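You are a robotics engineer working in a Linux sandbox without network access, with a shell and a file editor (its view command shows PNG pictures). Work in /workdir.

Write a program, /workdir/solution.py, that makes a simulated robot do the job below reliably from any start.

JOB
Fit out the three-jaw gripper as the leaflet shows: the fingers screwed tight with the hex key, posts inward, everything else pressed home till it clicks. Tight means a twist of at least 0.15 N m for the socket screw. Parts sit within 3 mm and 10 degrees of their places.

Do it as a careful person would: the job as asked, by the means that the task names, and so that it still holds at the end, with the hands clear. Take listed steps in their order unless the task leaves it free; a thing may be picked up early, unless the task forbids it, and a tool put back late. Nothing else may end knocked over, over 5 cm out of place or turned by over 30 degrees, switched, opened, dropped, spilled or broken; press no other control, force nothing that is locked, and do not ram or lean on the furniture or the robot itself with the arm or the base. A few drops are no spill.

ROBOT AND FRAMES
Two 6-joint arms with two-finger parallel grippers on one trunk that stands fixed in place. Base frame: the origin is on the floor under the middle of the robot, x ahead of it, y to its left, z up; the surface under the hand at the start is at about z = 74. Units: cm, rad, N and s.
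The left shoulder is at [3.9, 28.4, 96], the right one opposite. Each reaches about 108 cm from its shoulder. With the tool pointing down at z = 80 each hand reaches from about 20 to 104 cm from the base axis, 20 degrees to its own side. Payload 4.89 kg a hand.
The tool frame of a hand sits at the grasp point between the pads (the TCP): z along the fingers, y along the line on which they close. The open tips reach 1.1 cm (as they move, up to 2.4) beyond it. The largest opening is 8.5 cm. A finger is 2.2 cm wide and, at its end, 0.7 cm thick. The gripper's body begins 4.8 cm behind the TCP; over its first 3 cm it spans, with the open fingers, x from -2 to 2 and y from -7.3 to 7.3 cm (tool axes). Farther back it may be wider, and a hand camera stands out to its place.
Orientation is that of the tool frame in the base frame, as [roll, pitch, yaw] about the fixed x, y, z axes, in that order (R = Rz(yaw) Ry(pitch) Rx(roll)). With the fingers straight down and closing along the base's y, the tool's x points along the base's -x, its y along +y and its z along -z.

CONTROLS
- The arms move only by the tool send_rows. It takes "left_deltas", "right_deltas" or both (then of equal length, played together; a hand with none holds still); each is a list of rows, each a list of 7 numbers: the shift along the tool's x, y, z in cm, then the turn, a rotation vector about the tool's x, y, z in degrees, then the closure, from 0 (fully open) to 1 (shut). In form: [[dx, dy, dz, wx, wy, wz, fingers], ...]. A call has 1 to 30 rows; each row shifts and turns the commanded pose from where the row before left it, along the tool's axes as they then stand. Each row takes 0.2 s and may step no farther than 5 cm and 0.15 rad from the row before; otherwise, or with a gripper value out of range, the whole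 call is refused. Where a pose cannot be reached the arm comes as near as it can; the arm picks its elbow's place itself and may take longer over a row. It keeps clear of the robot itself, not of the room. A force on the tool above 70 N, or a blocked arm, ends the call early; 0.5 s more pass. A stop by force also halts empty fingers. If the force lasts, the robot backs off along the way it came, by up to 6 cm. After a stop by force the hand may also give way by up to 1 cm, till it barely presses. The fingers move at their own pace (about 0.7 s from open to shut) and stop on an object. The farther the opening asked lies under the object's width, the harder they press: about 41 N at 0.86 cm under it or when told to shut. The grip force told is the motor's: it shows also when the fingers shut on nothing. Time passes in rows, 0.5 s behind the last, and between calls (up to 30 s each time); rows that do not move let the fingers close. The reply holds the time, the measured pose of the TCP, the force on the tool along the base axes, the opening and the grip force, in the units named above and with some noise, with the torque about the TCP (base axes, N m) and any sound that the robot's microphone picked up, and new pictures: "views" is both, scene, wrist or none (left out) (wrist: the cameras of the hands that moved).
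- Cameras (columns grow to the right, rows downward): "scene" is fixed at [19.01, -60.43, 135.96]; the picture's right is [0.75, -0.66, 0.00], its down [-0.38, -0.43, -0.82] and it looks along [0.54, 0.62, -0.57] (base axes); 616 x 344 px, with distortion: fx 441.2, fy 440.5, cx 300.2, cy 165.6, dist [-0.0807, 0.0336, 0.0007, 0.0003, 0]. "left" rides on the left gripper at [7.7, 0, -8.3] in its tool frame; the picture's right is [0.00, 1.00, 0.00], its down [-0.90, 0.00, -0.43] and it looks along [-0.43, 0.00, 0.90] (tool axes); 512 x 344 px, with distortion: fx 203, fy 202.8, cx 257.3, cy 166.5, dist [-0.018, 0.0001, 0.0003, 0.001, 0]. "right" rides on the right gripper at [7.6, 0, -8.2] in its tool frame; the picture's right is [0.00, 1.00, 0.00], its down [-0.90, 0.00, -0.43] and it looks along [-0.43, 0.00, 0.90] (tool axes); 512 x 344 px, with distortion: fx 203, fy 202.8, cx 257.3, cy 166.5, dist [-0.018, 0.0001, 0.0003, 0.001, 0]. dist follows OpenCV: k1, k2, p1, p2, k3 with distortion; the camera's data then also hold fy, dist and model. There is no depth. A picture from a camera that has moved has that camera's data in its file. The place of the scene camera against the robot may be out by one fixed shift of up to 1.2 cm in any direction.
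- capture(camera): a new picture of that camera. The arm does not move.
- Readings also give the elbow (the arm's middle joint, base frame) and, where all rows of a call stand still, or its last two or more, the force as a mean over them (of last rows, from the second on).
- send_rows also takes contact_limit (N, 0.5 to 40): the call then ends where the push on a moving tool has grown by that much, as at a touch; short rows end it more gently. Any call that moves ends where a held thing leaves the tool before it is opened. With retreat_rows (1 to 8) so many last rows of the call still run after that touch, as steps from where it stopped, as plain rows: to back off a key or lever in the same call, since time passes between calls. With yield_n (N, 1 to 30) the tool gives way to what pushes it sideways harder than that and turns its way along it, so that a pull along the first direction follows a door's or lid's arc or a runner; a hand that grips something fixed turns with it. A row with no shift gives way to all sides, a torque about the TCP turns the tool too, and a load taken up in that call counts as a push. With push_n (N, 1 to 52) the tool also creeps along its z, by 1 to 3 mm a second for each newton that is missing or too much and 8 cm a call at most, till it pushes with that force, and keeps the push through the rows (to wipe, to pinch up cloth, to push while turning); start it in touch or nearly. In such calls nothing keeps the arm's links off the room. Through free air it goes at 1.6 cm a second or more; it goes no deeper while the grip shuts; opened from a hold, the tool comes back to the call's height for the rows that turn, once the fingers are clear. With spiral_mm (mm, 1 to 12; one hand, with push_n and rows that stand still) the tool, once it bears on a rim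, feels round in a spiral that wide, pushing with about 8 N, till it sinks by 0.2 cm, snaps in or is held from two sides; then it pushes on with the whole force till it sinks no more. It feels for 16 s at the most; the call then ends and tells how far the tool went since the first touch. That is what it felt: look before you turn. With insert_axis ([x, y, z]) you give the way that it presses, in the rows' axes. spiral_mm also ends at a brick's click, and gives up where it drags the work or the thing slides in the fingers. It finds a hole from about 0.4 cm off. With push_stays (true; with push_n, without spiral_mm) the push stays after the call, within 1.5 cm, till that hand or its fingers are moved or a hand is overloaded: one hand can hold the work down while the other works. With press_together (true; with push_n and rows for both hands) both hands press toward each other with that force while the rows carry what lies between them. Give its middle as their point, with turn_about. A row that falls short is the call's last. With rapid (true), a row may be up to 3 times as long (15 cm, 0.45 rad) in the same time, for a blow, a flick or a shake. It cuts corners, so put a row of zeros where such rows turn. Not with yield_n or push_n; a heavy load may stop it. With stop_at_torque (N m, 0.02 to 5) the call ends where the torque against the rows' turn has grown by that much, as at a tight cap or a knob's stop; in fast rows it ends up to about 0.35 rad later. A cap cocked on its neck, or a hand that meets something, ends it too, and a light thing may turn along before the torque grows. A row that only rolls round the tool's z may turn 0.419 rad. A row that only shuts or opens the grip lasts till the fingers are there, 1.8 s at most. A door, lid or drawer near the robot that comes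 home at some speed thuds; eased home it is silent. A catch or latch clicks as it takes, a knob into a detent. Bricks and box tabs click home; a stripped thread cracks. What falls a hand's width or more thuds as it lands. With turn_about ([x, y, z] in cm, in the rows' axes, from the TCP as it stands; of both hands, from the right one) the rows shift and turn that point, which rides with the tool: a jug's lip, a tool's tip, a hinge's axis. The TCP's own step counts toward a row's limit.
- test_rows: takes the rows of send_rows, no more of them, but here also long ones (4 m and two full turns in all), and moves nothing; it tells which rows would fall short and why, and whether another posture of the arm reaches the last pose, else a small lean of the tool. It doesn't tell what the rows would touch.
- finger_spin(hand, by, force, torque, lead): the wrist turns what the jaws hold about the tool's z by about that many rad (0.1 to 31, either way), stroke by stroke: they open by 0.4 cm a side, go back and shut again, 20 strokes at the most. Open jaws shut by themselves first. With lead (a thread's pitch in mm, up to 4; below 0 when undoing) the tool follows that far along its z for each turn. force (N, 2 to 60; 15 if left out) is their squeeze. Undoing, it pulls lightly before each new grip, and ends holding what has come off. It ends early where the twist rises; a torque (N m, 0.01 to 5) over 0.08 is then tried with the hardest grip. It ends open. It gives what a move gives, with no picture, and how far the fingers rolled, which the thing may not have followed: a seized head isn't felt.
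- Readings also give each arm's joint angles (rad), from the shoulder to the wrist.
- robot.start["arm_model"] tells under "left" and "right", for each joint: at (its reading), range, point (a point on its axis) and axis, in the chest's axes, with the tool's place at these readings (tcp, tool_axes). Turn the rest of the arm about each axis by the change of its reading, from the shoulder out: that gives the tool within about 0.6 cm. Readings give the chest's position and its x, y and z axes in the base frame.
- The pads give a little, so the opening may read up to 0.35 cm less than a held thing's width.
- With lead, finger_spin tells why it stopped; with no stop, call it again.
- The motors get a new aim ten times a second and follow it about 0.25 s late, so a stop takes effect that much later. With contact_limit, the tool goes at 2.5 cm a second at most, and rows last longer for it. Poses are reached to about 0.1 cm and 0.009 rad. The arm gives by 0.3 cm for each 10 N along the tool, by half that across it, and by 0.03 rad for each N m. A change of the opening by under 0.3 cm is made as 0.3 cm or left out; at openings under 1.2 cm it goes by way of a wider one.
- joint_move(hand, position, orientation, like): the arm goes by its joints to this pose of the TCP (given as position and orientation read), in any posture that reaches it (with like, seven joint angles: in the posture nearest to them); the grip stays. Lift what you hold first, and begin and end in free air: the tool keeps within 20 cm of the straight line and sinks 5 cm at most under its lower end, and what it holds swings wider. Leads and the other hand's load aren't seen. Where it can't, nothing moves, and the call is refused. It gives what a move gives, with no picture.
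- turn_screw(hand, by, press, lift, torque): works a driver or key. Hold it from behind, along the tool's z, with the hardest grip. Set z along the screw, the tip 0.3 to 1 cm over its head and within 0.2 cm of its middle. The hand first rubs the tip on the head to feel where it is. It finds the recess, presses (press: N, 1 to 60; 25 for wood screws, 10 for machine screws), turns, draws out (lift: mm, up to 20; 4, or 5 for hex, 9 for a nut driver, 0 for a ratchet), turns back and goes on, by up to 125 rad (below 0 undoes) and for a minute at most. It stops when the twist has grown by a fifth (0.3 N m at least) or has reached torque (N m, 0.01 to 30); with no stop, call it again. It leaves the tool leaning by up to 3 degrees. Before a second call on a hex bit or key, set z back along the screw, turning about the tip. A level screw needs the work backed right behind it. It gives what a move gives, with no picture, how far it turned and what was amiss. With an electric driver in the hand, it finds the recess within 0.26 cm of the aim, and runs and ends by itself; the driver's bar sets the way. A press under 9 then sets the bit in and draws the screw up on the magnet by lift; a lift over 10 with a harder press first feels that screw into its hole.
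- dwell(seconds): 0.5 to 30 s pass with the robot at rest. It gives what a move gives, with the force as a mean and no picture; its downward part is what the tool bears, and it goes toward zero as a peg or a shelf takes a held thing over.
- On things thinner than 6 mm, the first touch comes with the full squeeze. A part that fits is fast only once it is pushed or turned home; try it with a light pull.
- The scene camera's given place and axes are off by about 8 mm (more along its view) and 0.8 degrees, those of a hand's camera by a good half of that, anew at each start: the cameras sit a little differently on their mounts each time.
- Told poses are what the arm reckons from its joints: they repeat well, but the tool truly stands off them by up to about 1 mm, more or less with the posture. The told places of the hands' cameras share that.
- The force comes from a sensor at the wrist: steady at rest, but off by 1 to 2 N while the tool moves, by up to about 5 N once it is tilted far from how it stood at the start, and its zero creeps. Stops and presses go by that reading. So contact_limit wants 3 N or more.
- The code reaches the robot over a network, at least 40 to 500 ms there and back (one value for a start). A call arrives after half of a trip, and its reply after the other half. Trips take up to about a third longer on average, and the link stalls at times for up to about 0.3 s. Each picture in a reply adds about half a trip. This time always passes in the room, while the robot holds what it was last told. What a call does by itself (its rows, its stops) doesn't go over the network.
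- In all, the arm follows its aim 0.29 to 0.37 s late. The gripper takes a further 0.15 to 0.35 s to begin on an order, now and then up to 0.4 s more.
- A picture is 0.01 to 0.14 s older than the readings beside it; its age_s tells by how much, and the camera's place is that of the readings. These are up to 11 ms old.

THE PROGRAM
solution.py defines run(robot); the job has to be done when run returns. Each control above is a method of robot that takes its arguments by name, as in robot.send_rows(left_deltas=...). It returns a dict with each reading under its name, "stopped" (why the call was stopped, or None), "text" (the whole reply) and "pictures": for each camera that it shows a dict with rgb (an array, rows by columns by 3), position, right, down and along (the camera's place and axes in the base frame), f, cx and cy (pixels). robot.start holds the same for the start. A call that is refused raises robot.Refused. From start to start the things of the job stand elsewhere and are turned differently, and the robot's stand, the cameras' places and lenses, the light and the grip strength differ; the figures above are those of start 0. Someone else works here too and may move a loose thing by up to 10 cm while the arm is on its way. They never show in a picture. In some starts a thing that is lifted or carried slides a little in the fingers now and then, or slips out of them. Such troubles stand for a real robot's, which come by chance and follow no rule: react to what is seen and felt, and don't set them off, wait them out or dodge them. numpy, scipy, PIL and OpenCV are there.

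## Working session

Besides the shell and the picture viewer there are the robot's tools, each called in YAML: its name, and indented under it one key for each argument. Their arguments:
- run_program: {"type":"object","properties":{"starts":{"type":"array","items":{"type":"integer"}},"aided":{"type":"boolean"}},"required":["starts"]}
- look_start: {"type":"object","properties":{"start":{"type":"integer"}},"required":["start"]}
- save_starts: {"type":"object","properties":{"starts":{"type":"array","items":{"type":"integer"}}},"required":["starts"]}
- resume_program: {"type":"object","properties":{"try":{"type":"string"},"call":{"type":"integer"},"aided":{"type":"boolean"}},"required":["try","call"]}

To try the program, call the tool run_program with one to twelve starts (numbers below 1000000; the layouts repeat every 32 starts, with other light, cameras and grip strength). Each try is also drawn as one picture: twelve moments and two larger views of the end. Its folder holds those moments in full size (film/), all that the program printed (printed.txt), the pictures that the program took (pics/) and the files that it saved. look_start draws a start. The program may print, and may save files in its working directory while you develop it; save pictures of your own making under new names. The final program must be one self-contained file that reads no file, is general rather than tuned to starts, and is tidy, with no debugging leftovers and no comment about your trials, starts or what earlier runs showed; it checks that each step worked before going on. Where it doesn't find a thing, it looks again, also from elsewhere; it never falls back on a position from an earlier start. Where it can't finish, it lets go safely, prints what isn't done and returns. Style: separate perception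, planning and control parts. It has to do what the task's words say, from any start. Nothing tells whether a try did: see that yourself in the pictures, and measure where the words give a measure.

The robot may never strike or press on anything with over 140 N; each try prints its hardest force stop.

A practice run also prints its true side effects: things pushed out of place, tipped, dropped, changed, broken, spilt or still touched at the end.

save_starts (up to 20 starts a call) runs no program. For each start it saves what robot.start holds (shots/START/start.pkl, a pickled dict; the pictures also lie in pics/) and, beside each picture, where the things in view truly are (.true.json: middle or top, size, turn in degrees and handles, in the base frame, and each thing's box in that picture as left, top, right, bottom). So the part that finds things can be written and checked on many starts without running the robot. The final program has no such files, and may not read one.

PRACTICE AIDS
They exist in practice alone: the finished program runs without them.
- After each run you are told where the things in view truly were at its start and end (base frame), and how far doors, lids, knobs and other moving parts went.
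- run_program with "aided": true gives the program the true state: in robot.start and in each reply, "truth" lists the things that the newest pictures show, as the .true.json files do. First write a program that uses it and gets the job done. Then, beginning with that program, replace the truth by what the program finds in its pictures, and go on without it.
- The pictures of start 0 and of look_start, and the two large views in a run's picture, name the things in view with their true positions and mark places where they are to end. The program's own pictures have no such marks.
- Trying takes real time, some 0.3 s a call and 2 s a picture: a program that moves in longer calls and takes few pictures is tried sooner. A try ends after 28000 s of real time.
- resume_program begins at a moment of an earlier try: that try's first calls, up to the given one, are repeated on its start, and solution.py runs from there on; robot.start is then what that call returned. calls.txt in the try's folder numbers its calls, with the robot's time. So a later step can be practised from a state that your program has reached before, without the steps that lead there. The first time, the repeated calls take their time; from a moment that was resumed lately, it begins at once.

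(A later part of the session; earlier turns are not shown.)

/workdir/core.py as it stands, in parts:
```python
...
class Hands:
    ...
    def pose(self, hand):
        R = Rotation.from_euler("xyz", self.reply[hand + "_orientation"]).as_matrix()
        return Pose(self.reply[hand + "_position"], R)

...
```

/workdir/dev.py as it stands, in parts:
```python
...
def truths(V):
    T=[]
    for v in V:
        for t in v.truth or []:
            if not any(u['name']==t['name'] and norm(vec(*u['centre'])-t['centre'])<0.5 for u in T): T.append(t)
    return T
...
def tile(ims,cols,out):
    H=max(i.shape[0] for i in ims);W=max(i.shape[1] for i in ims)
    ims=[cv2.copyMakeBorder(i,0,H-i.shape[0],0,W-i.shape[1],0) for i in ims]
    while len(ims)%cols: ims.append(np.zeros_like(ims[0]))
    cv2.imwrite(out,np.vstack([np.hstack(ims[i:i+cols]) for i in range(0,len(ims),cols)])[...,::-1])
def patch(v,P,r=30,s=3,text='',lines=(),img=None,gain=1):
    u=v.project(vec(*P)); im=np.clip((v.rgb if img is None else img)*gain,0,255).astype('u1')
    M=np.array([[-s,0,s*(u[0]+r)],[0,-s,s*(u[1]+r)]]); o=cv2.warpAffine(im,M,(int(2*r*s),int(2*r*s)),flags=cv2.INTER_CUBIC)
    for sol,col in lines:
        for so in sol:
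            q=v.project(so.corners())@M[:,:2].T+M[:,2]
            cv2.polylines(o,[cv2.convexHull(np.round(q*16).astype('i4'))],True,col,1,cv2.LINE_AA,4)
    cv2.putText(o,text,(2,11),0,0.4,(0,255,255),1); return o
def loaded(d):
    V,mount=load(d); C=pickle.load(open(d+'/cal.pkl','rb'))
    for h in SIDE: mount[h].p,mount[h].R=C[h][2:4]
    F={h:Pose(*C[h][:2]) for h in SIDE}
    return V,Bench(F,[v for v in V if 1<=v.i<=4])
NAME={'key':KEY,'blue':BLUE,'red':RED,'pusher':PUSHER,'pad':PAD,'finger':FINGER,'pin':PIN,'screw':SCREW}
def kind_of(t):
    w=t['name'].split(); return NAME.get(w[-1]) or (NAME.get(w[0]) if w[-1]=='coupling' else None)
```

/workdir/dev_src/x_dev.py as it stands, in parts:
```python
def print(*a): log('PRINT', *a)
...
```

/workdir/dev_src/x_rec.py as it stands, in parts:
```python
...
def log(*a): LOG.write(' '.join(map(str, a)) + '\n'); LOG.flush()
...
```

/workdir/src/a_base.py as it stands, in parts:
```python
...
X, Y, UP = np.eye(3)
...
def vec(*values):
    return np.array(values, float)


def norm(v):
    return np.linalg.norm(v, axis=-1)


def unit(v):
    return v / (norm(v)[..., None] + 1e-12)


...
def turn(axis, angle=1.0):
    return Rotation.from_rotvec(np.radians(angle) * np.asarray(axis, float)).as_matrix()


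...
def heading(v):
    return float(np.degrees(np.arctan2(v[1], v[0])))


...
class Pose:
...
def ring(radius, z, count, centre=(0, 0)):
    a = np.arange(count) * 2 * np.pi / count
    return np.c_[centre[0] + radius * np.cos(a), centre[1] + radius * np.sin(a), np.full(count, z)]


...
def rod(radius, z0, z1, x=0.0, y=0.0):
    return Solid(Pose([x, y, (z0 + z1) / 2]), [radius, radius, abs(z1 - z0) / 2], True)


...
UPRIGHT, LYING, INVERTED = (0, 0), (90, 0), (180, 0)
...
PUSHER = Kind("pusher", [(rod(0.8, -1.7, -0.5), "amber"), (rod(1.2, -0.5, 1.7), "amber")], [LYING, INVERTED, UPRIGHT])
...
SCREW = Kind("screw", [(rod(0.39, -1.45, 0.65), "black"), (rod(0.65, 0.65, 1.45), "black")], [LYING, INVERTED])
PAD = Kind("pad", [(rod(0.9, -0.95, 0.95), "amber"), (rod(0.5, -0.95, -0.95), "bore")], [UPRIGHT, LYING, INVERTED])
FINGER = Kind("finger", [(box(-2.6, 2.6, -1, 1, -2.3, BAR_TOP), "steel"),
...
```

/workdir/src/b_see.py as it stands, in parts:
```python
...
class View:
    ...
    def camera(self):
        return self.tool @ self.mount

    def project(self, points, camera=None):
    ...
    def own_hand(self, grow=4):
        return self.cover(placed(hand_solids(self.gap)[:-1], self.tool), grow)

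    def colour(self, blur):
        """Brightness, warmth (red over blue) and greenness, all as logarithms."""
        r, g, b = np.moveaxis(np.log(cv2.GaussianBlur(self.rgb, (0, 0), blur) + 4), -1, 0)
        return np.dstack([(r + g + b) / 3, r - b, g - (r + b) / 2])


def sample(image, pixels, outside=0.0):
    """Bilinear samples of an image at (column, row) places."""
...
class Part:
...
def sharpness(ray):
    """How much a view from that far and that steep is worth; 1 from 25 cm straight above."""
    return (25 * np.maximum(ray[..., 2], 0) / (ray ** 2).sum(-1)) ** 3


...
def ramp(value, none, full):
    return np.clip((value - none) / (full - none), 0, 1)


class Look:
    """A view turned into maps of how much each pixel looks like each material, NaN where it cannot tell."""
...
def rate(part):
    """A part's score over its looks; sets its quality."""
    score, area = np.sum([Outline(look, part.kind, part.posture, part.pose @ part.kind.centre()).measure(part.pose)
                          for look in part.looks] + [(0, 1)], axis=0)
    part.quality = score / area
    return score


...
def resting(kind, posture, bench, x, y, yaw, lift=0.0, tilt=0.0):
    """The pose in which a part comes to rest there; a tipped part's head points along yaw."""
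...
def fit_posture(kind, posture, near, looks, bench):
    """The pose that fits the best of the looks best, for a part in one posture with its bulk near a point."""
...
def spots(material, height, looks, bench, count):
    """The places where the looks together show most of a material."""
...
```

```bash
cd /workdir && cat t_det.py dev.py build.py; cat dev_src/x_rec.py dev_src/x_dev.py dev_src/x_all.py dev_src/x_drop.py; ls; ls tries 2>/dev/null | tail -5
```

```text
from dev import *
from multiprocessing import Pool
WANT={KEY:1,BLUE:1,RED:1,PUSHER:1,PAD:3,FINGER:3,PIN:3,SCREW:3}
def tk(k): return KEY if k is FALLEN_KEY else k
def err(p,T):
    c=[t for t in T if kind_of(t) is tk(p.kind)]
    if not c: return vec(9,9,9),0,{'tilt':-1}
    t=min(c,key=lambda t:norm(vec(*t['centre'])-p.pose.p))
    e=p.pose.p-t['centre']; d=tilt_of(p.axis)-t['tilt']
    if p.kind is PIN: d=min(abs(d),abs(180-tilt_of(p.axis)-t['tilt']))
    return e,d,t
def groups(V):
    """survey sets: (views, first?)"""
    out=[]; b=[v for v in V if v.tag=='bearings']
    if b: out.append((b,True))
    cur=[]
    for v in V:
        if v.tag=='search': cur.append(v)
        elif cur: out.append((cur,False)); cur=[]
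    if cur: out.append((cur,False))
    return out
def one(a):
    d,mode=a; out=[]
    V,B=loaded(d)
    for views,first in groups(V):
        if first!=(mode[0]=='f'): continue
        B.disturbed=mode!='first'; T=truths(views); B.mounted=[]
        for k,pls in PLACES.items():
            for pl in pls:
                if any(kind_of(t) is k and norm(B.frame@pl.p-t['centre'])<1 for t in T): B.mounted.append(Part(k,B.frame@pl))
        want={k:n-sum(p.kind is k for p in B.mounted) for k,n in WANT.items()}; want[FALLEN_KEY]=int(B.disturbed)
        t1=time.time(); P=find_parts([Look(v,B) for v in views],B,want)
        out.append(f"{d[5:]} #{views[0].n} {time.time()-t1:.0f}s {len(P)}/{sum(want.values())-B.disturbed} "+' '.join(f'{p.kind.name[:3]}{p.quality*100:.0f}{"" if p.usable else "*"}' for p in P))
        for p in P:
            e,dt,t=err(p,T)
            if norm(e)>0.3 or abs(dt)>12: out.append(f"      {p.kind.name} {p.posture} {B.frame.local(p.pose.p).round(1)} q{p.quality:.2f} {e.round(2)} tilt {tilt_of(p.axis):.0f} true {t['tilt']}")
        for t in T:
            k=kind_of(t); c=vec(*t['centre'])
            if k and c[2]>73 and not any(tk(p.kind) is k and norm(p.pose.p-c)<1.2 for p in P+B.mounted): out.append(f"      MISSED {t['name']} {B.frame.local(c).round(1)} tilt {t['tilt']}")
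        if mode=='later': break
    return '\n'.join(out)
if __name__=='__main__':
    ds=[d for a in sys.argv[2:] for d in sorted(glob.glob('runs/'+a))]
    cv2.setNumThreads(1)
    with Pool(os.cpu_count()) as p:
        for o in p.imap(one,[(d,sys.argv[1]) for d in ds]):
            if o: print(o)
from core import *
import pickle,glob,os,time,sys
def records(d):
    f=open(d+'/data.pkl','rb'); o=[]
    while True:
        try: o.append(pickle.load(f))
        except EOFError: return o
def load(d,mount=None):
    mount=mount or {h:Pose(CAMERA_MOUNT.p,CAMERA_MOUNT.R) for h in SIDE}; V=[]
    for i,(tag,n,r) in enumerate(records(d)):
        for h in SIDE:
            if h in r['pictures'] and h+'_position' in r:
                P=Pose(r[h+'_position'],Rotation.from_euler('xyz',r[h+'_orientation']).as_matrix())
                v=View(r['pictures'][h],h,P,mount[h],float(np.clip(r[h+'_finger_gap'],0,8.5))); v.tag=tag; v.i=i; v.n=n; v.truth=r.get('truth'); v.told=r['pictures'][h]['position']
                o=OTHER[h]; v.other=Pose(r[o+'_position'],Rotation.from_euler('xyz',r[o+'_orientation']).as_matrix()); v.ogap=r[o+'_finger_gap']; V.append(v)
    return V,mount
def calibrated(d,again=False):
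    V,mount=load(d); c=d+'/cal.pkl'
    if again or not os.path.exists(c):
        fx,sc=find_fixture([v for v in V if v.i==0]); F={}; OK={}
        for h in SIDE:
            F[h],OK[h]=calibrate([v for v in V if v.hand==h and (v.tag=='calib' or v.tag=='survey' and v.i in (3,4))],fx)
        pickle.dump(({h:(F[h].p,F[h].R,mount[h].p,mount[h].R,OK[h]) for h in SIDE}),open(c,'wb'))
    C=pickle.load(open(c,'rb'))
    for h in SIDE: mount[h].p,mount[h].R=C[h][2:4]
    return V,{h:Pose(*C[h][:2]) for h in SIDE},mount,{h:C[h][4] for h in SIDE}
def truths(V):
    T=[]
    for v in V:
        for t in v.truth or []:
            if not any(u['name']==t['name'] and norm(vec(*u['centre'])-t['centre'])<0.5 for u in T): T.append(t)
    return T
DIRS=sorted(glob.glob('runs/01[56]_*'),key=lambda d:int(d.split('start')[1]))
def tile(ims,cols,out):
    H=max(i.shape[0] for i in ims);W=max(i.shape[1] for i in ims)
    ims=[cv2.copyMakeBorder(i,0,H-i.shape[0],0,W-i.shape[1],0) for i in ims]
    while len(ims)%cols: ims.append(np.zeros_like(ims[0]))
    cv2.imwrite(out,np.vstack([np.hstack(ims[i:i+cols]) for i in range(0,len(ims),cols)])[...,::-1])
def patch(v,P,r=30,s=3,text='',lines=(),img=None,gain=1):
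    u=v.project(vec(*P)); im=np.clip((v.rgb if img is None else img)*gain,0,255).astype('u1')
    M=np.array([[-s,0,s*(u[0]+r)],[0,-s,s*(u[1]+r)]]); o=cv2.warpAffine(im,M,(int(2*r*s),int(2*r*s)),flags=cv2.INTER_CUBIC)
    for sol,col in lines:
        for so in sol:
            q=v.project(so.corners())@M[:,:2].T+M[:,2]
            cv2.polylines(o,[cv2.convexHull(np.round(q*16).astype('i4'))],True,col,1,cv2.LINE_AA,4)
    cv2.putText(o,text,(2,11),0,0.4,(0,255,255),1); return o
def loaded(d):
    V,mount=load(d); C=pickle.load(open(d+'/cal.pkl','rb'))
    for h in SIDE: mount[h].p,mount[h].R=C[h][2:4]
    F={h:Pose(*C[h][:2]) for h in SIDE}
    return V,Bench(F,[v for v in V if 1<=v.i<=4])
NAME={'key':KEY,'blue':BLUE,'red':RED,'pusher':PUSHER,'pad':PAD,'finger':FINGER,'pin':PIN,'screw':SCREW}
def kind_of(t):
    w=t['name'].split(); return NAME.get(w[-1]) or (NAME.get(w[0]) if w[-1]=='coupling' else None)
import sys,glob
# build.py [extra files] -> solution.py ; always also writes core.py (without extras)
core=''.join(open(f).read() for f in sorted(glob.glob('/workdir/src/[a-z]_*.py')))
open('/workdir/core.py','w').write(core)
if len(sys.argv)>1:
    open('/workdir/solution.py','w').write(core+''.join('\n\n'+open(f).read() for f in sys.argv[1:] if f!='final'))
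import pickle, time, traceback
LOG = open('log.txt', 'w')
def log(*a): LOG.write(' '.join(map(str, a)) + '\n'); LOG.flush()
class Recorder:
    def __init__(s, robot):
        s.r = robot; s.start = robot.start; s.Refused = robot.Refused; s.n = 0; s.tag = ''; s.file = open('data.pkl', 'wb'); s.npic = 0
        s.keep(robot.start); s.truth = robot.start.get('truth')
    def keep(s, r):
        if r.get('pictures'):
            pickle.dump((s.tag, s.n, r), s.file); s.file.flush(); s.npic += 1
            s.truth = r.get('truth')
    def __getattr__(s, name):
        def call(**kw):
            r = getattr(s.r, name)(**kw); s.n += 1
            hs = [h for h in SIDE if h + '_deltas' in kw or kw.get('hand') == h]
            opt = {k: v for k, v in kw.items() if not k.endswith('_deltas') and v != 'none'}
            t = f"#{s.n} {name if name != 'send_rows' else ''} t={r.get('clock')} {opt}"
            for h in hs:
                if h + '_position' in r:
                    R = Rotation.from_euler('xyz', r[h + '_orientation']).as_matrix(); le, ya = lean_and_yaw(h, Pose(r[h + '_position'], R))
                    t += f" | {h[0]}[{len(kw.get(h + '_deltas', []))}] {r[h + '_position']} lean{np.round(le[:2], 1).tolist()} yaw{ya:.1f} F{r[h + '_wrist_force']} Tz{r[h + '_torque'][2]} g{r[h + '_finger_gap']}/{r[h + '_gripper_force']}"
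            extra = [l[:230] for l in r.get('text', '').split('\n') if not l.startswith(('stops so far', 'clock', 'left', 'right', 'chest', 'picture')) and l.strip()]
            if r.get('pictures'): t += f' PIC{s.npic}'
            log(t, ('\n      >> ' + ' / '.join(extra)) if extra else '')
            s.keep(r)
            return r
        return call
NAME = {'key': KEY, 'blue': BLUE, 'red': RED, 'pusher': PUSHER, 'pad': PAD, 'finger': FINGER, 'pin': PIN, 'screw': SCREW}
def kind_of(t):
    w = t['name'].split(); return NAME.get(w[-1]) or (NAME.get(w[0]) if w[-1] == 'coupling' else None)
def print(*a): log('PRINT', *a)
class Dev(Job):
    def true(s, kind, p):
        c = [t for t in s.robot.truth or [] if kind_of(t) is kind]
        return min(c, key=lambda t: norm(vec(*t['centre']) - p)) if c else None
    def tell(s, tag, kind, p):
        t = s.true(kind, p)
        log('TRUE', tag, kind.name, np.round(s.bench.frame.local(p), 1), *(('err', np.round(p - t['centre'], 2), 'yaw', t['yaw'], 'tilt', t['tilt']) if t else ('unseen',)))
    def sight(s, part, hand, pose):
        s.robot.tag = 'sight ' + part.kind.name
        same = super().sight(part, hand, pose); s.tell(f'sight same={same} q={part.quality:.2f} head={heading(part.axis):.0f}', part.kind, part.pose.p); return same
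    def peek(s, hand, tag):
        s.robot.tag = tag; s.hands.reply = dict(s.hands.reply); s.robot.capture(camera=hand)
    def hand_over(s, giver):
        h = super().hand_over(giver); kind, held = s.held[h]; s.peek(h, 'in hand ' + kind.name); P = s.hands.pose(h); t = s.true(kind, P.p)
        log('HELD', kind.name, t and (np.round(P.local(vec(*t['centre'])) - held.p, 2), t['tilt'])); return h
    def press_home(s, hand, kind, place, R):
        proud = super().press_home(hand, kind, place, R); s.peek(hand, 'mounted ' + kind.name); s.tell(f'pressed proud={proud:.2f}', kind, (s.bench.frame @ place).p); return proud
    def mount(s, kind, place):
        log('=====', kind.name); super().mount(kind, place)
    def take_stock(s, views):
        ok = super().take_stock(views); log('STOCK', ok, [(p.kind.name[:3], round(float(p.quality), 2)) for p in s.bench.parts]); return ok
    def search(s):
        s.robot.tag = 'search'; super().search()
    def get_bearings(s):
        s.robot.tag = 'bearings'; super().get_bearings()
        log('FRAME', {h: f.p.round(2) for h, f in s.bench.fixtures.items()})
        pickle.dump({h: (f.p, f.R, s.hands.mount[h].p, s.hands.mount[h].R, 1) for h, f in s.bench.fixtures.items()}, open('cal.pkl', 'wb'))
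    def gauge_key(s, hand):
        s.robot.tag = 'gauge'; tip = super().gauge_key(hand); log('TIP', tip.round(2)); return tip
    def tighten(s, place):
        log('===== tighten'); super().tighten(place); s.peek(s.key_grip.hand, 'tight'); s.tell('tight', SCREW, (s.bench.frame @ place).p)
    def put_key_back(s):
        if not s.held: return
        log('===== key back'); super().put_key_back(); s.peek(s.key_grip.hand, 'back'); s.tell('back', KEY, s.key_grip.part.pose.p)
    def recover(s):
        log('===== recover'); super().recover()
def run(robot):
    robot = Recorder(robot); job = Dev(robot); t0 = time.time()
    try: left = job.work(); log('LEFT', left); __builtins__['print']('left', len(left)) if isinstance(__builtins__, dict) else None
    except Exception: log(traceback.format_exc())
    finally: log('real', time.time() - t0, 'cpu', time.process_time())
def run(robot):
    robot = Recorder(robot); job = Dev(robot); H = job.hands
    rng = np.random.default_rng(int(abs(robot.start['left_position'][0]) * 100))
    try:
        job.get_bearings(); B, P = job.bench, job.planner
        todo = [p for k in (FINGER, PAD, PUSHER, BLUE, RED, SCREW, PIN, KEY) for p in [q for q in B.parts if q.kind is k][:3 if k in (FINGER, PAD) else 1]]
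        for i, part in enumerate(todo):
            try:
                kind = part.kind
                grip = job.grasp(part, (lambda p: P.find_grip('right', p, True)) if kind is KEY else P.any_grip)
                if grip is None: continue
                hand = grip.hand
                spots = [s for s in P.open_spots(hand) if B.frame.local(s)[0] > -19] or P.open_spots(hand)
                spot = spots[rng.integers(min(12, len(spots)))]
                lean = (rng.uniform(-55, 30), rng.uniform(-30, 30)) if i % 2 else (0, 0)
                z = rng.uniform(84, 93) + 5 * (kind is KEY)
                H.travel(hand, Pose([*spot[:2], z], tool(free_yaw(hand, spot) + 45 * SIDE[hand], *lean)))
                H.set_gap(hand, H.gap(hand) + 1.0); del job.held[hand]; H.headway[hand] = TRAVEL
                robot.tag = 'dropped'; H.opening[hand] = FULL_GAP
                H.look({hand: [Pose([*spot[:2], 99], tool(free_yaw(hand, spot)))]})
                known = [p.pose.p for p in B.parts]
                new = [t for t in robot.truth if kind_of(t) is kind and min(norm(vec(*t['centre']) - k) for k in known) > 0.7]
                log('DROP', kind.name, 'from', np.round(B.frame.local(vec(*spot[:2], z)), 1), np.round(lean), [(np.round(B.frame.local(vec(*t['centre'])), 1), t['tilt'], t['yaw']) for t in new])
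                for t in new[:1]:
                    B.parts.append(Part(kind, Pose(t['centre']), 0.5))
            except job.troubles as e:
                log('PRINT', e); job.held.clear(); job.recover()
        robot.tag = 'search'; hub = B.frame.p; seen = []
        for v in (job.survey(hub), job.circle('left', hub, 90.5)): pass
        robot.tag = 'close'
        for part in [p for p in B.parts if p.quality == 0.5]:
            for hand in P.hands_for(part):
                pose = Pose(part.pose.p + 9.5 * UP, tool(free_yaw(hand, part.pose.p) + rng.uniform(-90, 90)))
                if P.reaches(hand, pose) and P.has_room(pose, 4, P.nearby(pose.p, part), 1):
                    job.make_way(hand); H.opening[hand] = 4; H.look({hand: H.way_to(hand, pose)}); break
    except Exception:
        log(traceback.format_exc())
allp.pkl
build.py
core.py
core_v1.py
crop.py
det.pkl
dev.py
dev_src
dump.py
geo.py
hubs.pkl
leaf.pkl
lg.py
lib0.py
lib1.py
lint.py
log.txt
mkstate.py
mos.py
o1.txt
o2.txt
pics
runs
shots
solution.py
src
src_v1
start0
stats.py
summ.py
t1.py
t_cal.py
t_close.py
t_close2.py
t_col.py
t_det.py
t_drop.py
t_fix.py
t_hard.py
t_hold.py
t_key.py
t_keyreach.py
t_map.py
t_mkdet.py
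t_ov.py
t_pin.py
t_pin2.py
t_pin3.py
t_plan.py
t_s.py
t_tip.py
t_why.py
tri.py
up.py
v
```

```bash
cd /workdir && diff src_v1/b_see.py src/b_see.py | head -330
```

```text
217a218
>     posture: tuple = UPRIGHT
228a230,234
>     def usable(self):
>         """Whether it rests in the posture from which it can be put to use."""
>         return self.posture == self.kind.postures[0]
> 
>     @property
255a262
>         self.disturbed = False      # whether parts may have fallen into other postures
287c294,295
<                         grid([0.3, 0.7], [-20.5, -19, -17, 17, 19, 20.5]), grid([0.3, 0.7], [-25, -23, -22, 22, 23, 25]))
---
>                         grid([0.3, 0.7], [-20.5, -19, -17, 17, 19, 20.5]),
>                         grid([0.3, 0.7], [-25, -23, -22, 22, 23, 25]))
339c347
<         lids = [Solid(s.pose.ahead(s.half[2]), s.half * vec(1, 1, 0)) for s in low]
---
>         lids = [solid.face(UP) for solid in low]
346c354
<         plate = free & view.cover(lids, 2) & ~view.cover(placed(BOLTS + TRAY_HOLES, frame), 1)
---
>         plate = free & view.cover(lids, 2) & ~view.cover(placed(SOCKETS + TRAY_HOLES, frame), 1)
358,359c366,368
<         if plate.sum() > 50:
<             shade = self.plate_shade(colour[..., 0], plate & view.cover(lids), frame, scale)
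---
>         bare = plate & ~view.cover(placed(BOLTS, frame), 1)
>         if bare.sum() > 50:
>             shade = self.plate_shade(colour[..., 0], bare & view.cover(lids), frame, scale)
363a373,374
>         disc = cv2.getStructuringElement(cv2.MORPH_ELLIPSE, (2 * round(0.7 * scale) + 1,) * 2)
>         bore = ramp(cv2.morphologyEx(colour[..., 0], cv2.MORPH_BLACKHAT, disc), 0.15, 0.5)
366c377
<             ("steel", pale * (1 - tinted), table | plate),
---
>             ("steel", pale * (1 - tinted), table | bare),
370c381,382
<             ("amber", ramp(warmth, 0.08, 0.6) * ramp(green, 0.0, 0.05), free),
---
>             ("amber", ramp(warmth, 0.08, 0.6) * ramp(green, 0.0, 0.05) * (1 - bore), free),
>             ("bore", bore, free),
393a406,416
> @cache
> def appearance(kind, posture):
>     """The pieces to draw. Of steel only upper faces and lying rods are pale; the rest mirrors the table."""
>     pieces = []
>     for solid, material in kind.pieces:
>         top = solid.face(attitude(posture)[2]) if material == "steel" else None
>         level = solid.pose.p[2]
>         pieces += [(solid, None, level), (top, material, level)] if top else [(solid, material, level)]
>     return pieces
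> 
> 
398,400c421,424
<     def __init__(self, look, kind, near):
<         self.view, self.camera, self.kind = look.view, look.view.camera, kind
<         corners = [solid.corners() for solid, _ in kind.pieces]
---
>     def __init__(self, look, kind, posture, near):
>         self.look, self.camera = look, look.view.camera
>         solids, materials, self.levels = zip(*appearance(kind, posture))
>         corners = [solid.corners() for solid in solids]
402,406c426,429
<         self.middles = np.array([solid.pose.p for solid, _ in kind.pieces])
<         self.materials = sorted({material for _, material in kind.pieces if material})
<         self.labels = [self.materials.index(material) + 2 if material else 0 for _, material in kind.pieces]
<         self.per_cm = self.view.focal[0] / max(self.camera.local(near)[2], 3)
<         self.fine = int(np.clip(round(28 / self.per_cm), 1, 4))
---
>         names = sorted(set(filter(None, materials)))
>         self.labels = [names.index(material) + 2 if material else 0 for material in materials]
>         self.per_cm = look.view.focal[0] / max(self.camera.local(near)[2], 3)
>         self.fine = int(np.clip(round(28 / self.per_cm), 1, 2 if kind is FALLEN_KEY else 4))
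409,414c432,438
<         reach = norm(self.corners).max() + 1.4
<         pixels = self.view.project(near + reach * unit(np.array(list(itertools.product((-1, 0, 1), repeat=3)))))
<         self.low = np.clip(np.floor(pixels.min(0)), 0, vec(*self.view.shape[::-1]) - 4).astype(int)
<         high = np.clip(np.ceil(pixels.max(0)), self.low + 4, self.view.shape[::-1]).astype(int)
<         maps = [look.maps[name][self.low[1]:high[1], self.low[0]:high[0]] for name in self.materials]
<         around = np.max([m for m, name in zip(maps, self.materials) if name != "black" or len(maps) == 1], axis=0)
---
>         reach = norm(self.corners - kind.centre()).max() + 2
>         pixels = look.view.project(near + reach * unit(np.array(list(itertools.product((-1, 0, 1), repeat=3)))))
>         size = look.view.shape[::-1]
>         self.low = np.clip(np.floor(pixels.min(0)), 0, vec(*size) - 4).astype(int)
>         high = np.clip(np.ceil(pixels.max(0)), self.low + 4, size).astype(int)
>         maps = {name: look.maps[name][self.low[1]:high[1], self.low[0]:high[0]] for name in names}
>         around = np.max([m for name, m in maps.items() if name not in ("black", "bore") or len(maps) == 1], axis=0)
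416c440
<                                   fx=self.fine, fy=self.fine) for m in (around, *maps)]
---
>                                   fx=self.fine, fy=self.fine) for m in (around, *maps.values())]
420,427c444,452
<         pixels = (self.view.project(pose @ self.corners, self.camera) - self.low + 0.5) * self.fine - 0.5
<         hulls = [cv2.convexHull(h) for h in np.split(np.round(pixels * 16).astype(np.int32), self.splits)]
<         image = np.zeros(self.layers[0].shape[:2], np.uint8)
<         cv2.polylines(image, hulls, True, 1, max(2, round(2 * self.RIM * self.per_cm)), shift=4)
<         order = range(len(hulls))
<         if self.kind.lies:
<             order = np.argsort(-norm(pose @ self.middles - self.camera.p))
<         for i in order:
---
>         pixels = (self.look.view.project(pose @ self.corners, self.camera) - self.low + 0.5) * self.fine - 0.5
>         rim = max(1, round(self.RIM * self.per_cm))
>         size = vec(*self.layers[0].shape[1::-1])
>         low = np.clip(pixels.min(0) - rim - 1, 0, size - 1).astype(int)
>         high = np.clip(pixels.max(0) + rim + 2, low + 1, size).astype(int)
>         hulls = [cv2.convexHull(h) for h in np.split(np.round((pixels - low) * 16).astype(np.int32), self.splits)]
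>         image = np.zeros((high - low)[::-1], np.uint8)
>         cv2.polylines(image, hulls, True, 1, 2 * rim, shift=4)
>         for i in np.argsort(-np.abs(vec(*self.levels) - pose.local(self.camera.p)[2]), kind="stable"):
431,434c456,468
<             mask = cv2.compare(image, label, cv2.CMP_EQ)
<             sums.append(vec(*cv2.mean(layer, mask)[:2]) * cv2.countNonZero(mask) / self.per_cm ** 2)
<         rim, (evidence, area) = sums[0], np.sum(sums[1:], axis=0)
<         return evidence - area * (0.2 + (rim[0] + 0.15) / (rim[1] + 0.3)), area
---
>             mask = (image == label).view(np.uint8)
>             mean = cv2.mean(layer[low[1]:high[1], low[0]:high[0]], mask)[:2]
>             sums.append(vec(*mean) * cv2.countNonZero(mask) / self.per_cm ** 2)
>         around, (evidence, area) = sums[0], np.sum(sums[1:], axis=0)
>         return evidence - area * (0.2 + (around[0] + 0.15) / (around[1] + 0.3)), area
> 
> 
> def rate(part):
>     """A part's score over its looks; sets its quality."""
>     score, area = np.sum([Outline(look, part.kind, part.posture, part.pose @ part.kind.centre()).measure(part.pose)
>                           for look in part.looks] + [(0, 1)], axis=0)
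>     part.quality = score / area
>     return score
454,457c488,501
< def resting(kind, bench, x, y, yaw, lift=0.0, tilt=0.0):
<     """The pose in which a part comes to rest there; a lying part's head points along yaw."""
<     if not kind.lies:
<         above = 5.5 if kind is KEY else kind.half_length
---
> @cache
> def underside(kind, posture):
>     """Places along a part in this posture, how far it reaches below its middle there, and where it balances."""
>     R = attitude(posture)
>     points = np.vstack([solid.skin(0.1) for solid in kind.solids]) @ R.T
>     points = points[np.argsort(points[:, 2])]
>     lowest = points[np.unique(np.round(points[:, 0] / 0.15), return_index=True)[1]]
>     return lowest[:, 0], -lowest[:, 2], (R @ kind.centre())[0]
> 
> 
> def resting(kind, posture, bench, x, y, yaw, lift=0.0, tilt=0.0):
>     """The pose in which a part comes to rest there; a tipped part's head points along yaw."""
>     if posture == UPRIGHT:
>         above = KEY_HEIGHT if kind is KEY else kind.half_length
459,461c503,504
<     along = np.linspace(-1, 1, 21) * kind.half_length
<     radius = kind.radius(along)
<     props = bench.floor(vec(x, y, 0) + along[:, None] * towards(yaw)) + radius
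---
>     along, below, balance = underside(kind, posture)
>     props = bench.floor(vec(x, y, 0) + along[:, None] * towards(yaw)) + below
464c507
<     i = np.argmin(heights + slopes * np.average(along, weights=radius ** 2))
---
>     i = np.argmin(heights + slopes * balance)
466c509
<     return Pose([x, y, heights[i] + lift], turn(UP, yaw) @ turn(Y, 90 - tilt))
---
>     return Pose([x, y, heights[i] + lift], turn(UP, yaw) @ attitude((posture[0] - tilt, posture[1])))
469,476c512,524
< def fit_part(kind, near, looks, bench, behind=0.0):
<     """The resting pose near a point that fits the best of the looks best; its middle may lie behind that point."""
<     first = resting(kind, bench, *near[:2], 0)
<     outlines = [Outline(look, kind, first.p) for look in looks]
<     worth = np.array([o.measure(first)[1] * sharpness(o.camera.p - first.p) for o in outlines])
<     order = [i for i in np.argsort(-worth)[:6] if worth[i] > 0.1 * worth.max()]
<     outlines = [outlines[i] for i in order]
<     tower = placed(TOWER, bench.frame) if bench.near_fixture(near, 3) else []
---
> def fit_posture(kind, posture, near, looks, bench):
>     """The pose that fits the best of the looks best, for a part in one posture with its bulk near a point."""
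>     bulk = attitude(posture) @ kind.centre()
> 
>     def pose_at(x, y, yaw, *more):
>         return resting(kind, posture, bench, *(vec(x, y, 0) - turn(UP, yaw) @ bulk)[:2], yaw, *more)
> 
>     guess = pose_at(*near[:2], 0)
>     outlines = [Outline(look, kind, posture, guess @ kind.centre()) for look in looks]
>     worth = np.array([o.measure(guess)[1] * sharpness(o.camera.p - guess.p) for o in outlines])
>     outlines = [outlines[i] for i in np.argsort(-worth)[:6] if worth[i] > 0.1 * worth.max()]
>     may_lean = posture[0] == 90 and bench.near_fixture(near, 3)
>     tower = placed(TOWER[:2], bench.frame)
480c528
<         pose = resting(kind, bench, *state)
---
>         pose = pose_at(*state)
482,483c530,531
<         if tower and kind.lies:
<             value -= 10 * max(0, 0.25 - clearance(tower[:2], pose @ spine).min())
---
>         if may_lean:
>             value -= 10 * max(0, 0.25 - clearance(tower, pose @ spine).min())
489,490c537,538
<     yaws = [0] if kind is PAD else range(0, 360, 20)
<     starts = sorted(([*(near - behind * towards(yaw))[:2], yaw] for yaw in yaws), key=rough)[-2:]
---
>     yaws = [0] if kind.is_round and posture[0] != 90 else range(0, 360, 20)
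>     starts = sorted(([*near[:2], yaw] for yaw in yaws), key=rough)[-2:]
495c543
<     if kind.lies and tower and len(outlines) > 2:
---
>     if may_lean and len(outlines) > 2:
498,500c546,553
<     pose = resting(kind, bench, *state)
<     area = sum(o.measure(pose)[1] for o in outlines)
<     return Part(kind, pose, score(state) / (area + 1.0), [looks[i] for i in order])
---
>     return Part(kind, pose_at(*state), 0.0, posture, [o.look for o in outlines])
> 
> 
> def fit_part(kind, near, looks, bench):
>     """The part of this kind near a point, in its usual posture unless another fits clearly better."""
>     postures = kind.postures if bench.disturbed else kind.postures[:1]
>     fits = [fit_posture(kind, posture, near, looks, bench) for posture in postures]
>     return max(fits, key=lambda part: rate(part) / max(len(part.looks), 1) * (1 if part.usable else 0.95))
524,530c577,582
<     for kinds, material, height, behind in (
<             ([KEY], "yellow", 10, 0), ([HOLDER], "grey", 4, 0), ([BLUE], "blue", 0.9, 1), ([RED], "red", 0.9, 1),
<             ([PAD, PUSHER], "amber", 1.2, 0), ([FINGER], "steel", 1.2, 0),
<             ([PIN], "steel", 0.6, 0), ([SCREW], "black", 0.55, 0)):
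<         count = sum(wanted.get(kind, 0) for kind in kinds)
<         fits = [fit_part(kind, near, looks, bench, behind)
<                 for near in (spots(material, height, looks, bench, count + 4) if count else []) for kind in kinds]
---
>     for material, heights in (("yellow", {KEY: 10, FALLEN_KEY: 1.5}), ("grey", {HOLDER: 4}), ("blue", {BLUE: 0.9}),
>                               ("red", {RED: 0.9}), ("amber", {PAD: 1.2, PUSHER: 1.2}), ("steel", {FINGER: 1.3}),
>                               ("steel", {PIN: 0.6}), ("black", {SCREW: 0.55})):
>         count = sum(wanted.get(kind, 0) for kind in heights) + 4
>         fits = [fit_part(kind, near, looks, bench) for kind, height in heights.items() if wanted.get(kind)
>                 for near in spots(material, height, looks, bench, count)]
532,535c584,585
<             enough = sum(p.kind is part.kind for p in parts) >= wanted.get(part.kind, 0)
<             cores = np.array([solid.pose.p for solid in part.solids])
<             taken = any(clearance(p.solids, cores).min() < 0.2 for p in parts)
<             if part.plain and not enough and not taken:
---
>             rate(part)
>             if part.plain and sum(p.kind is part.kind for p in parts) < wanted[part.kind]:
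```

```bash
cd /workdir && export OMP_NUM_THREADS=1 OPENBLAS_NUM_THREADS=1 && python3 build.py && ls runs | tail -30 && time python3 t_det.py first '023_*'
```

```text
016_start9
017_start2
018_start1
018_start13
018_start3
018_start5
019_start3
020_start3
021_start3
022_start3
023_start0
023_start12
023_start16
023_start18
023_start19
023_start2
023_start20
023_start4
023_start6
023_start7
023_start8
023_start9
024_start1
024_start12
024_start13
024_start18
024_start19
024_start3
024_start4
024_start5
023_start0 #1 7s 16/16 key57 blu33 red46 pad42 pad42 pad39 pus29 fin47 fin34 fin31 pin38 pin38 pin32 scr39 scr33 scr31
023_start12 #1 7s 16/16 key54 blu42 red51 pad42 pad39 pus31 pad27 fin54 fin52 fin32 pin51 pin47 pin41 scr40 scr38 scr23
023_start16 #1 8s 15/16 key51 blu40 red52 pus43 pad42 pad41 pad29 fin43 fin39 pin42 pin42 pin40 scr37 scr33 scr23
      MISSED gripper finger [  1.7 -19.2   2.3] tilt 0
023_start18 #1 7s 16/16 key54 blu31 red49 pus40 pad39 pad36 pad29 fin56 fin52 fin31 pin40 pin37 pin32 scr42 scr37 scr35
023_start19 #1 7s 16/16 key23 blu29 red42 pad39 pad36 pad32 pus26 fin50 fin49 fin35 pin37 pin35 pin33 scr40 scr39 scr39
      key (0, 0) [-11.  -24.5   5.5] q0.23 [-1.49 -0.89  0.  ] tilt 0 true 0
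      MISSED tee-handle hex key [ -9.5 -23.6   5.5] tilt 0
023_start2 #1 8s 15/16 key53 blu31 red39 pad28 pad27 pad25 fin55 fin49 fin31 pin41 pin40 pin31 scr45 scr40 scr37
      MISSED brass pusher [-12.2   5.7   1.2] tilt 90
023_start20 #1 7s 16/16 key56 blu40 red47 pad38 pad38 pad32 pus30 fin57 fin56 fin53 pin40 pin36 pin14 scr45 scr38 scr37
023_start4 #1 7s 16/16 key49 blu32 red39 pus34 pad31 pad31 pad29 fin43 fin43 fin28 pin38 pin38 pin35 scr38 scr36 scr35
      pin (90, 0) [7.2 6.3 1.5] q0.38 [ 0.15 -0.01  0.17] tilt 117 true 90
023_start6 #1 7s 15/16 key50 blu34 red53 pad39 pad33 pad28 fin52 fin30 fin28 pin48 pin40 pin40 scr32 scr30 scr22
      pad (0, 0) [15.8 34.3  1. ] q0.33 [ 5.77 49.37  0.05] tilt 0 true 0
      screw (90, 0) [-1.1  7.9  1.3] q0.22 [-1.03 -0.04 -0.  ] tilt 67 true 81
      MISSED brass pusher [15.3 34.   1.2] tilt 90
      MISSED orange finger pad [ -9.4 -27.2   0.9] tilt 0
023_start7 #1 7s 16/16 key51 blu30 red40 pad33 pad33 pus31 pad26 fin55 fin55 fin23 pin40 pin30 pin19 scr42 scr38 scr36
023_start8 #1 7s 14/16 key49 blu27 red44 pad39 pad27 fin46 fin34 fin34 pin39 pin36 pin25 scr42 scr41 scr34
      pin (90, 0) [ 4.3 -9.1  0.8] q0.25 [ 0.06 -0.07 -0.1 ] tilt 90 true 109
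      MISSED brass pusher [-20.2  30.4   1.2] tilt 90
      MISSED orange finger pad [ 12.5 -25.2   0.9] tilt 0
023_start9 #1 7s 16/16 key56 blu32 red43 pad41 pad35 pus34 pad31 fin51 fin48 fin45 pin41 pin34 pin32 scr39 scr39 scr33
real	0m47.078s
user	1m30.310s
sys	0m1.439s
```

```bash
cd /workdir && export OMP_NUM_THREADS=1 OPENBLAS_NUM_THREADS=1 && cat > t_amb.py <<'EOF'
from dev import *
ims=[]
for d,tag in (('runs/023_start8','bearings'),('runs/024_start3','close'),('runs/024_start4','close'),('runs/024_start5','search')):
    V,B=loaded(d); views=[v for v in V if v.tag==tag]; 
    n=0
    L={id(v):Look(v,B) for v in views}
    for t in truths(views):
        if kind_of(t) in (PAD,PUSHER):
            c=vec(*t['centre'])
            ok=[v for v in views if (np.abs(v.project(c)-[256,150])<[220,120]).all() and not v.own_hand()[tuple(v.project(c)[::-1].astype(int))]]
            if not ok: continue
            v=max(ok,key=lambda v:sharpness(v.camera.p-c)); l=L[id(v)]
            r=int(2.6*v.focal[0]/norm(v.camera.p-c)); s=75/r
            ims.append(patch(v,c,r,s,f"{t['name'][-6:]} {t['tilt']}"))
            ims.append(patch(v,c,r,s,img=np.dstack([np.nan_to_num(l.maps['amber']),np.nan_to_num(l.maps['amber']),np.nan_to_num(l.maps['bore'])])*255))
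tile(ims,8,'v/amb.png')
EOF
python3 t_amb.py
```

```text
(no output)
```

View /workdir/v/amb.png

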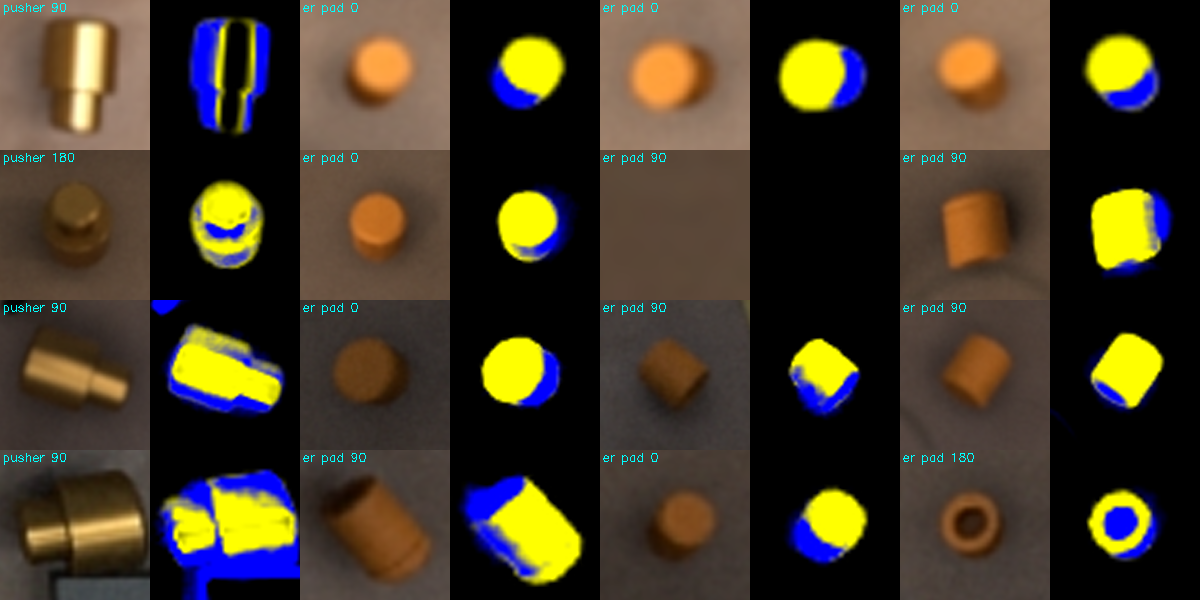

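```bash
cd /workdir && export OMP_NUM_THREADS=1 OPENBLAS_NUM_THREADS=1 && grep -n -A12 '^PAD\b' src_v1/a_base.py && python3 - <<'EOF'
import re
p='src/b_see.py'; s=open(p).read()
s=s.replace('''        disc = cv2.getStructuringElement(cv2.MORPH_ELLIPSE, (2 * round(0.7 * scale) + 1,) * 2)
        bore = ramp(cv2.morphologyEx(colour[..., 0], cv2.MORPH_BLACKHAT, disc), 0.15, 0.5)
''','')
s=s.replace(''' * (1 - bore), free),
            ("bore", bore, free),''',''', free),''')
s=s.replace('''if name not in ("black", "bore") or len(maps) == 1''','''if name != "black" or len(maps) == 1''')
s=s.replace('''def fit_part(kind, near, looks, bench):
    """The part of this kind near a point, in its usual posture unless another fits clearly better."""
    postures = kind.postures if bench.disturbed else kind.postures[:1]
    fits = [fit_posture(kind, posture, near, looks, bench) for posture in postures]
    return max(fits, key=lambda part: rate(part) / max(len(part.looks), 1) * (1 if part.usable else 0.95))
''','''def hollowness(pad, end):
    """Above zero if one end of a pad shows the dark middle of its bore, below zero if it shows flat."""
    z, total = end * PAD.half_length, 0.0
    for look in pad.looks:
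        ray = look.view.camera.p - pad.pose @ (z * UP)
        rim, middle = (sample(look.view.rgb[..., 0], look.view.project(pad.pose @ ring(radius, z, 12)), 1).mean()
                       for radius in (0.7, 0.2))
        total += max(end * unit(ray) @ pad.axis - 0.2, 0) * sharpness(ray) * (np.log((rim + 4) / (middle + 4)) - 0.15)
    return total


def fit_part(kind, near, looks, bench):
    """The part of this kind near a point, in its usual posture unless another fits clearly better."""
    postures = kind.postures if bench.disturbed else kind.postures[:1]
    fits = [fit_posture(kind, posture, near, looks, bench) for posture in postures]
    part = max(fits, key=lambda fit: rate(fit) / max(len(fit.looks), 1) * (1 if fit.usable else 0.95))
    if kind is PAD and bench.disturbed and hollowness(part, 1) > hollowness(part, -1):
        part.pose, part.posture = part.pose @ Pose(R=turn(X, 180)), (180 - part.posture[0], 0)
    return part
''')
open(p,'w').write(s)
p='src/a_base.py'; s=open(p).read()
s=s.replace('''[(rod(0.9, -0.95, 0.95), "amber"), (rod(0.5, -0.95, -0.95), "bore")], [UPRIGHT, LYING, INVERTED])''','''[(rod(0.9, -0.95, 0.95), "amber")], [UPRIGHT, LYING])''')
open(p,'w').write(s)
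EOF
python3 build.py; python3 t_det.py first '023_*'
```

```text
210:PAD = Kind("pad", [(rod(0.9, -0.95, 0.95), "amber")], False)
211-FINGER = Kind("finger", [(box(-2.6, 2.6, -1, 1, -2.3, BAR_TOP), None),
212-                         (box(-2.6, 2.6, -1, 1, BAR_TOP, BAR_TOP), "steel"),
213-                         (rod(0.5, BAR_TOP, BAR_TOP), "black"), (rod(0.42, BAR_TOP, BAR_TOP, SCREW_HOLE), "black"),
214-                         (rod(0.8, BAR_TOP, 1.1, POST), None), (rod(0.75, 1.1, 1.1, POST), "steel"),
215-                         (rod(0.5, 1.1, 2.3, POST), None), (rod(0.45, 2.3, 2.3, POST), "steel")], False)
216-KEY = Kind("key", [(box(-3.15, 3.15, -0.95, 0.95, 3.4, 5), "yellow")], False)
217-HOLDER = Kind("key holder", [(box(-2.8, 2.8, -2.8, 2.8, -2.25, 2.25), "grey")], False)
218-KEY_TIP = vec(0, 0, -5)
219-KEY_STAND = [rod(0.35, -5, 3.4), HOLDER.solids[0].placed(Pose(-3.25 * UP))]
220-
221-# Where the parts' middles come to be; a screw's place is where it rests before it is turned.
222-PLACES = {BLUE: [Pose(OPEN_PORT + 0.6 * UP)], RED: [Pose(SHUT_PORT + 0.6 * UP)], PUSHER: [Pose(7.9 * UP)],
023_start0 #1 6s 16/16 key57 blu33 red46 pad62 pad62 pus60 pad57 fin47 fin34 fin31 pin38 pin38 pin32 scr39 scr33 scr31
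023_start12 #1 6s 16/16 key54 blu42 red51 pus61 pad60 pad56 pad54 fin54 fin52 fin32 pin51 pin47 pin41 scr40 scr38 scr23
023_start16 #1 7s 15/16 key51 blu40 red52 pad59 pad58 pus57 pad54 fin43 fin39 pin42 pin42 pin40 scr37 scr33 scr23
      MISSED gripper finger [  1.7 -19.2   2.3] tilt 0
023_start18 #1 6s 16/16 key54 blu31 red49 pus62 pad62 pad57 pad55 fin56 fin52 fin31 pin40 pin37 pin32 scr42 scr37 scr35
023_start19 #1 6s 16/16 key23 blu29 red42 pad63 pad63 pad60 pus57 fin50 fin49 fin35 pin37 pin35 pin33 scr40 scr39 scr39
      key (0, 0) [-11.  -24.5   5.5] q0.23 [-1.49 -0.89  0.  ] tilt 0 true 0
      MISSED tee-handle hex key [ -9.5 -23.6   5.5] tilt 0
023_start2 #1 7s 16/16 key53 blu31 red39 pad61 pad60 pad60 pus56 fin55 fin49 fin31 pin41 pin40 pin31 scr45 scr40 scr37
023_start20 #1 6s 16/16 key56 blu40 red47 pad63 pad62 pus60 pad59 fin57 fin56 fin53 pin40 pin36 pin14 scr45 scr38 scr37
023_start4 #1 6s 16/16 key49 blu32 red39 pus61 pad56 pad55 pad54 fin43 fin43 fin28 pin38 pin38 pin35 scr38 scr36 scr35
      pin (90, 0) [7.2 6.3 1.5] q0.38 [ 0.15 -0.01  0.17] tilt 117 true 90
023_start6 #1 6s 16/16 key50 blu34 red53 pad61 pad55 pad53 pus52 fin52 fin30 fin28 pin48 pin40 pin40 scr32 scr30 scr22
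      screw (90, 0) [-1.1  7.9  1.3] q0.22 [-1.03 -0.04 -0.  ] tilt 67 true 81
023_start7 #1 6s 16/16 key51 blu30 red40 pad62 pad58 pus58 pad58 fin55 fin55 fin23 pin40 pin30 pin19 scr42 scr38 scr36
023_start8 #1 6s 16/16 key49 blu27 red44 pad60 pad60 pad57 pus41 fin46 fin34 fin34 pin39 pin36 pin25 scr42 scr41 scr34
      pin (90, 0) [ 4.3 -9.1  0.8] q0.25 [ 0.06 -0.07 -0.1 ] tilt 90 true 109
023_start9 #1 6s 16/16 key56 blu32 red43 pad63 pad60 pus57 pad56 fin51 fin48 fin45 pin41 pin34 pin32 scr39 scr39 scr33
```

```bash
cd /workdir && export OMP_NUM_THREADS=1 OPENBLAS_NUM_THREADS=1 && cat > t_dbg.py <<'EOF'
from dev import *
d='runs/'+sys.argv[1]; kind=NAME[sys.argv[2]]; mat,h=sys.argv[3],float(sys.argv[4])
V,B=loaded(d); views=[v for v in V if v.tag=='bearings']; L=[Look(v,B) for v in views]
T=[t for t in truths(views) if kind_of(t) is kind]
for t in T:
    p=Part(kind,resting(kind,kind.postures[0],B,*t['centre'][:2],t['yaw']),looks=L); s=rate(p); print('true',np.round(t['centre'],1),t['yaw'],round(s,2),round(p.quality,2))
for near in spots(mat,h,L,B,7):
    p=fit_part(kind,near,L,B); print(near.round(1),p.pose.p.round(1),round(heading(p.pose.R[:,0])),round(p.quality,2),len(p.looks))
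EOF
python3 t_dbg.py 023_start16 finger steel 1.3; python3 t_dbg.py 023_start0 finger steel 1.3; python3 t_dbg.py 023_start19 key yellow 10; python3 t_dbg.py 023_start20 pin steel 0.6
```

```text
true [ 32.1 -27.   76.3] 100.0 9.38 0.43
true [ 47.4 -14.7  76.3] -87.0 24.55 0.3
true [ 54.2 -17.2  76.3] -39.0 26.2 0.34
[ 32.2 -27.6  75.3] [ 32.1 -27.   76.3] 100 0.43 2
[ 54.3 -17.4  75.3] [ 54.2 -17.3  76.3] 142 0.21 6
[ 52.1 -32.9  75.3] [ 52.5 -32.8  76.3] -148 0.02 3
[ 47.4 -15.2  75.3] [ 47.3 -14.8  76.3] -88 0.39 6
[34.2 15.  75.3] [34.1 15.3 76.3] 8 -0.01 5
[47.  28.5 75.3] [47.6 28.4 76.3] -17 -0.05 3
[30.3  1.8 75.3] [29.9  1.9 76.3] 88 0.02 6
true [ 73.  -39.4  76.3] 14.0 12.74 0.45
true [ 73.  -16.1  76.3] -17.0 52.11 0.47
true [ 58.5 -26.1  76.3] 130.0 14.86 0.46
[ 58.4 -25.9  75.3] [ 58.5 -26.1  76.3] -52 0.34 4
[ 73.2 -16.2  75.3] [ 72.9 -16.1  76.3] 164 0.31 6
[ 73.4 -39.3  75.3] [ 73.1 -39.5  76.3] 14 0.47 3
[84.   8.9 75.3] [83.6  8.9 76.3] 67 0.01 6
[83.1 28.4 75.3] [82.7 28.6 76.3] -23 0.01 2
[ 60.3 -28.2  75.3] [ 59.4 -27.3  76.3] 124 0.14 4
[ 76.8 -26.8  75.3] [ 77.1 -27.7  76.3] -128 0.01 6
true [ 43.  -26.6  79.5] 34.0 11.02 0.47
[ 41.2 -27.6  84. ] [ 41.5 -27.5  79.5] 42 0.23 2
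[ 45.3 -25.   84. ] [ 44.6 -24.9  79.5] 132 -0.01 4
[ 26.4 -42.4  84. ] [ 26.6 -43.1  79.5] 89 -0.01 1
[ 26.4 -36.2  84. ] [ 26.3 -37.2  79.5] 84 -0.04 2
[ 26.3 -24.5  84. ] [ 26.6 -27.5  79.5] 92 -0.11 2
[ 26.5 -48.1  84. ] [ 26.5 -46.   79.5] 89 -0.03 1
[ 26.5 -19.6  84. ] [ 26.4 -19.5  79.5] 100 -0.15 2
true [53.8 -6.6 75. ] -127.0 -1.19 -0.28
true [52.4 34.4 74.5] -118.0 -0.19 -0.06
true [32.1 15.8 74.5] 51.0 0.28 0.12
[ 61.1 -11.5  74.6] [ 61.4 -12.2  74.5] 41 0.09 6
[ 54.6 -25.9  74.6] [ 55.3 -25.9  74.5] 100 0.07 5
[36.7 -1.8 74.6] [37.  -2.2 74.5] -1 0.02 6
[ 51.8 -37.7  74.6] [ 51.7 -37.2  74.5] 67 -0.12 4
[44.9 18.  74.6] [44.7 17.9 74.5] 2 0.14 6
[60.4 -8.5 74.6] [60.4 -8.8 74.7] 19 0.17 6
[52.4 34.4 74.6] [52.4 34.4 74.5] 64 0.4 3
```

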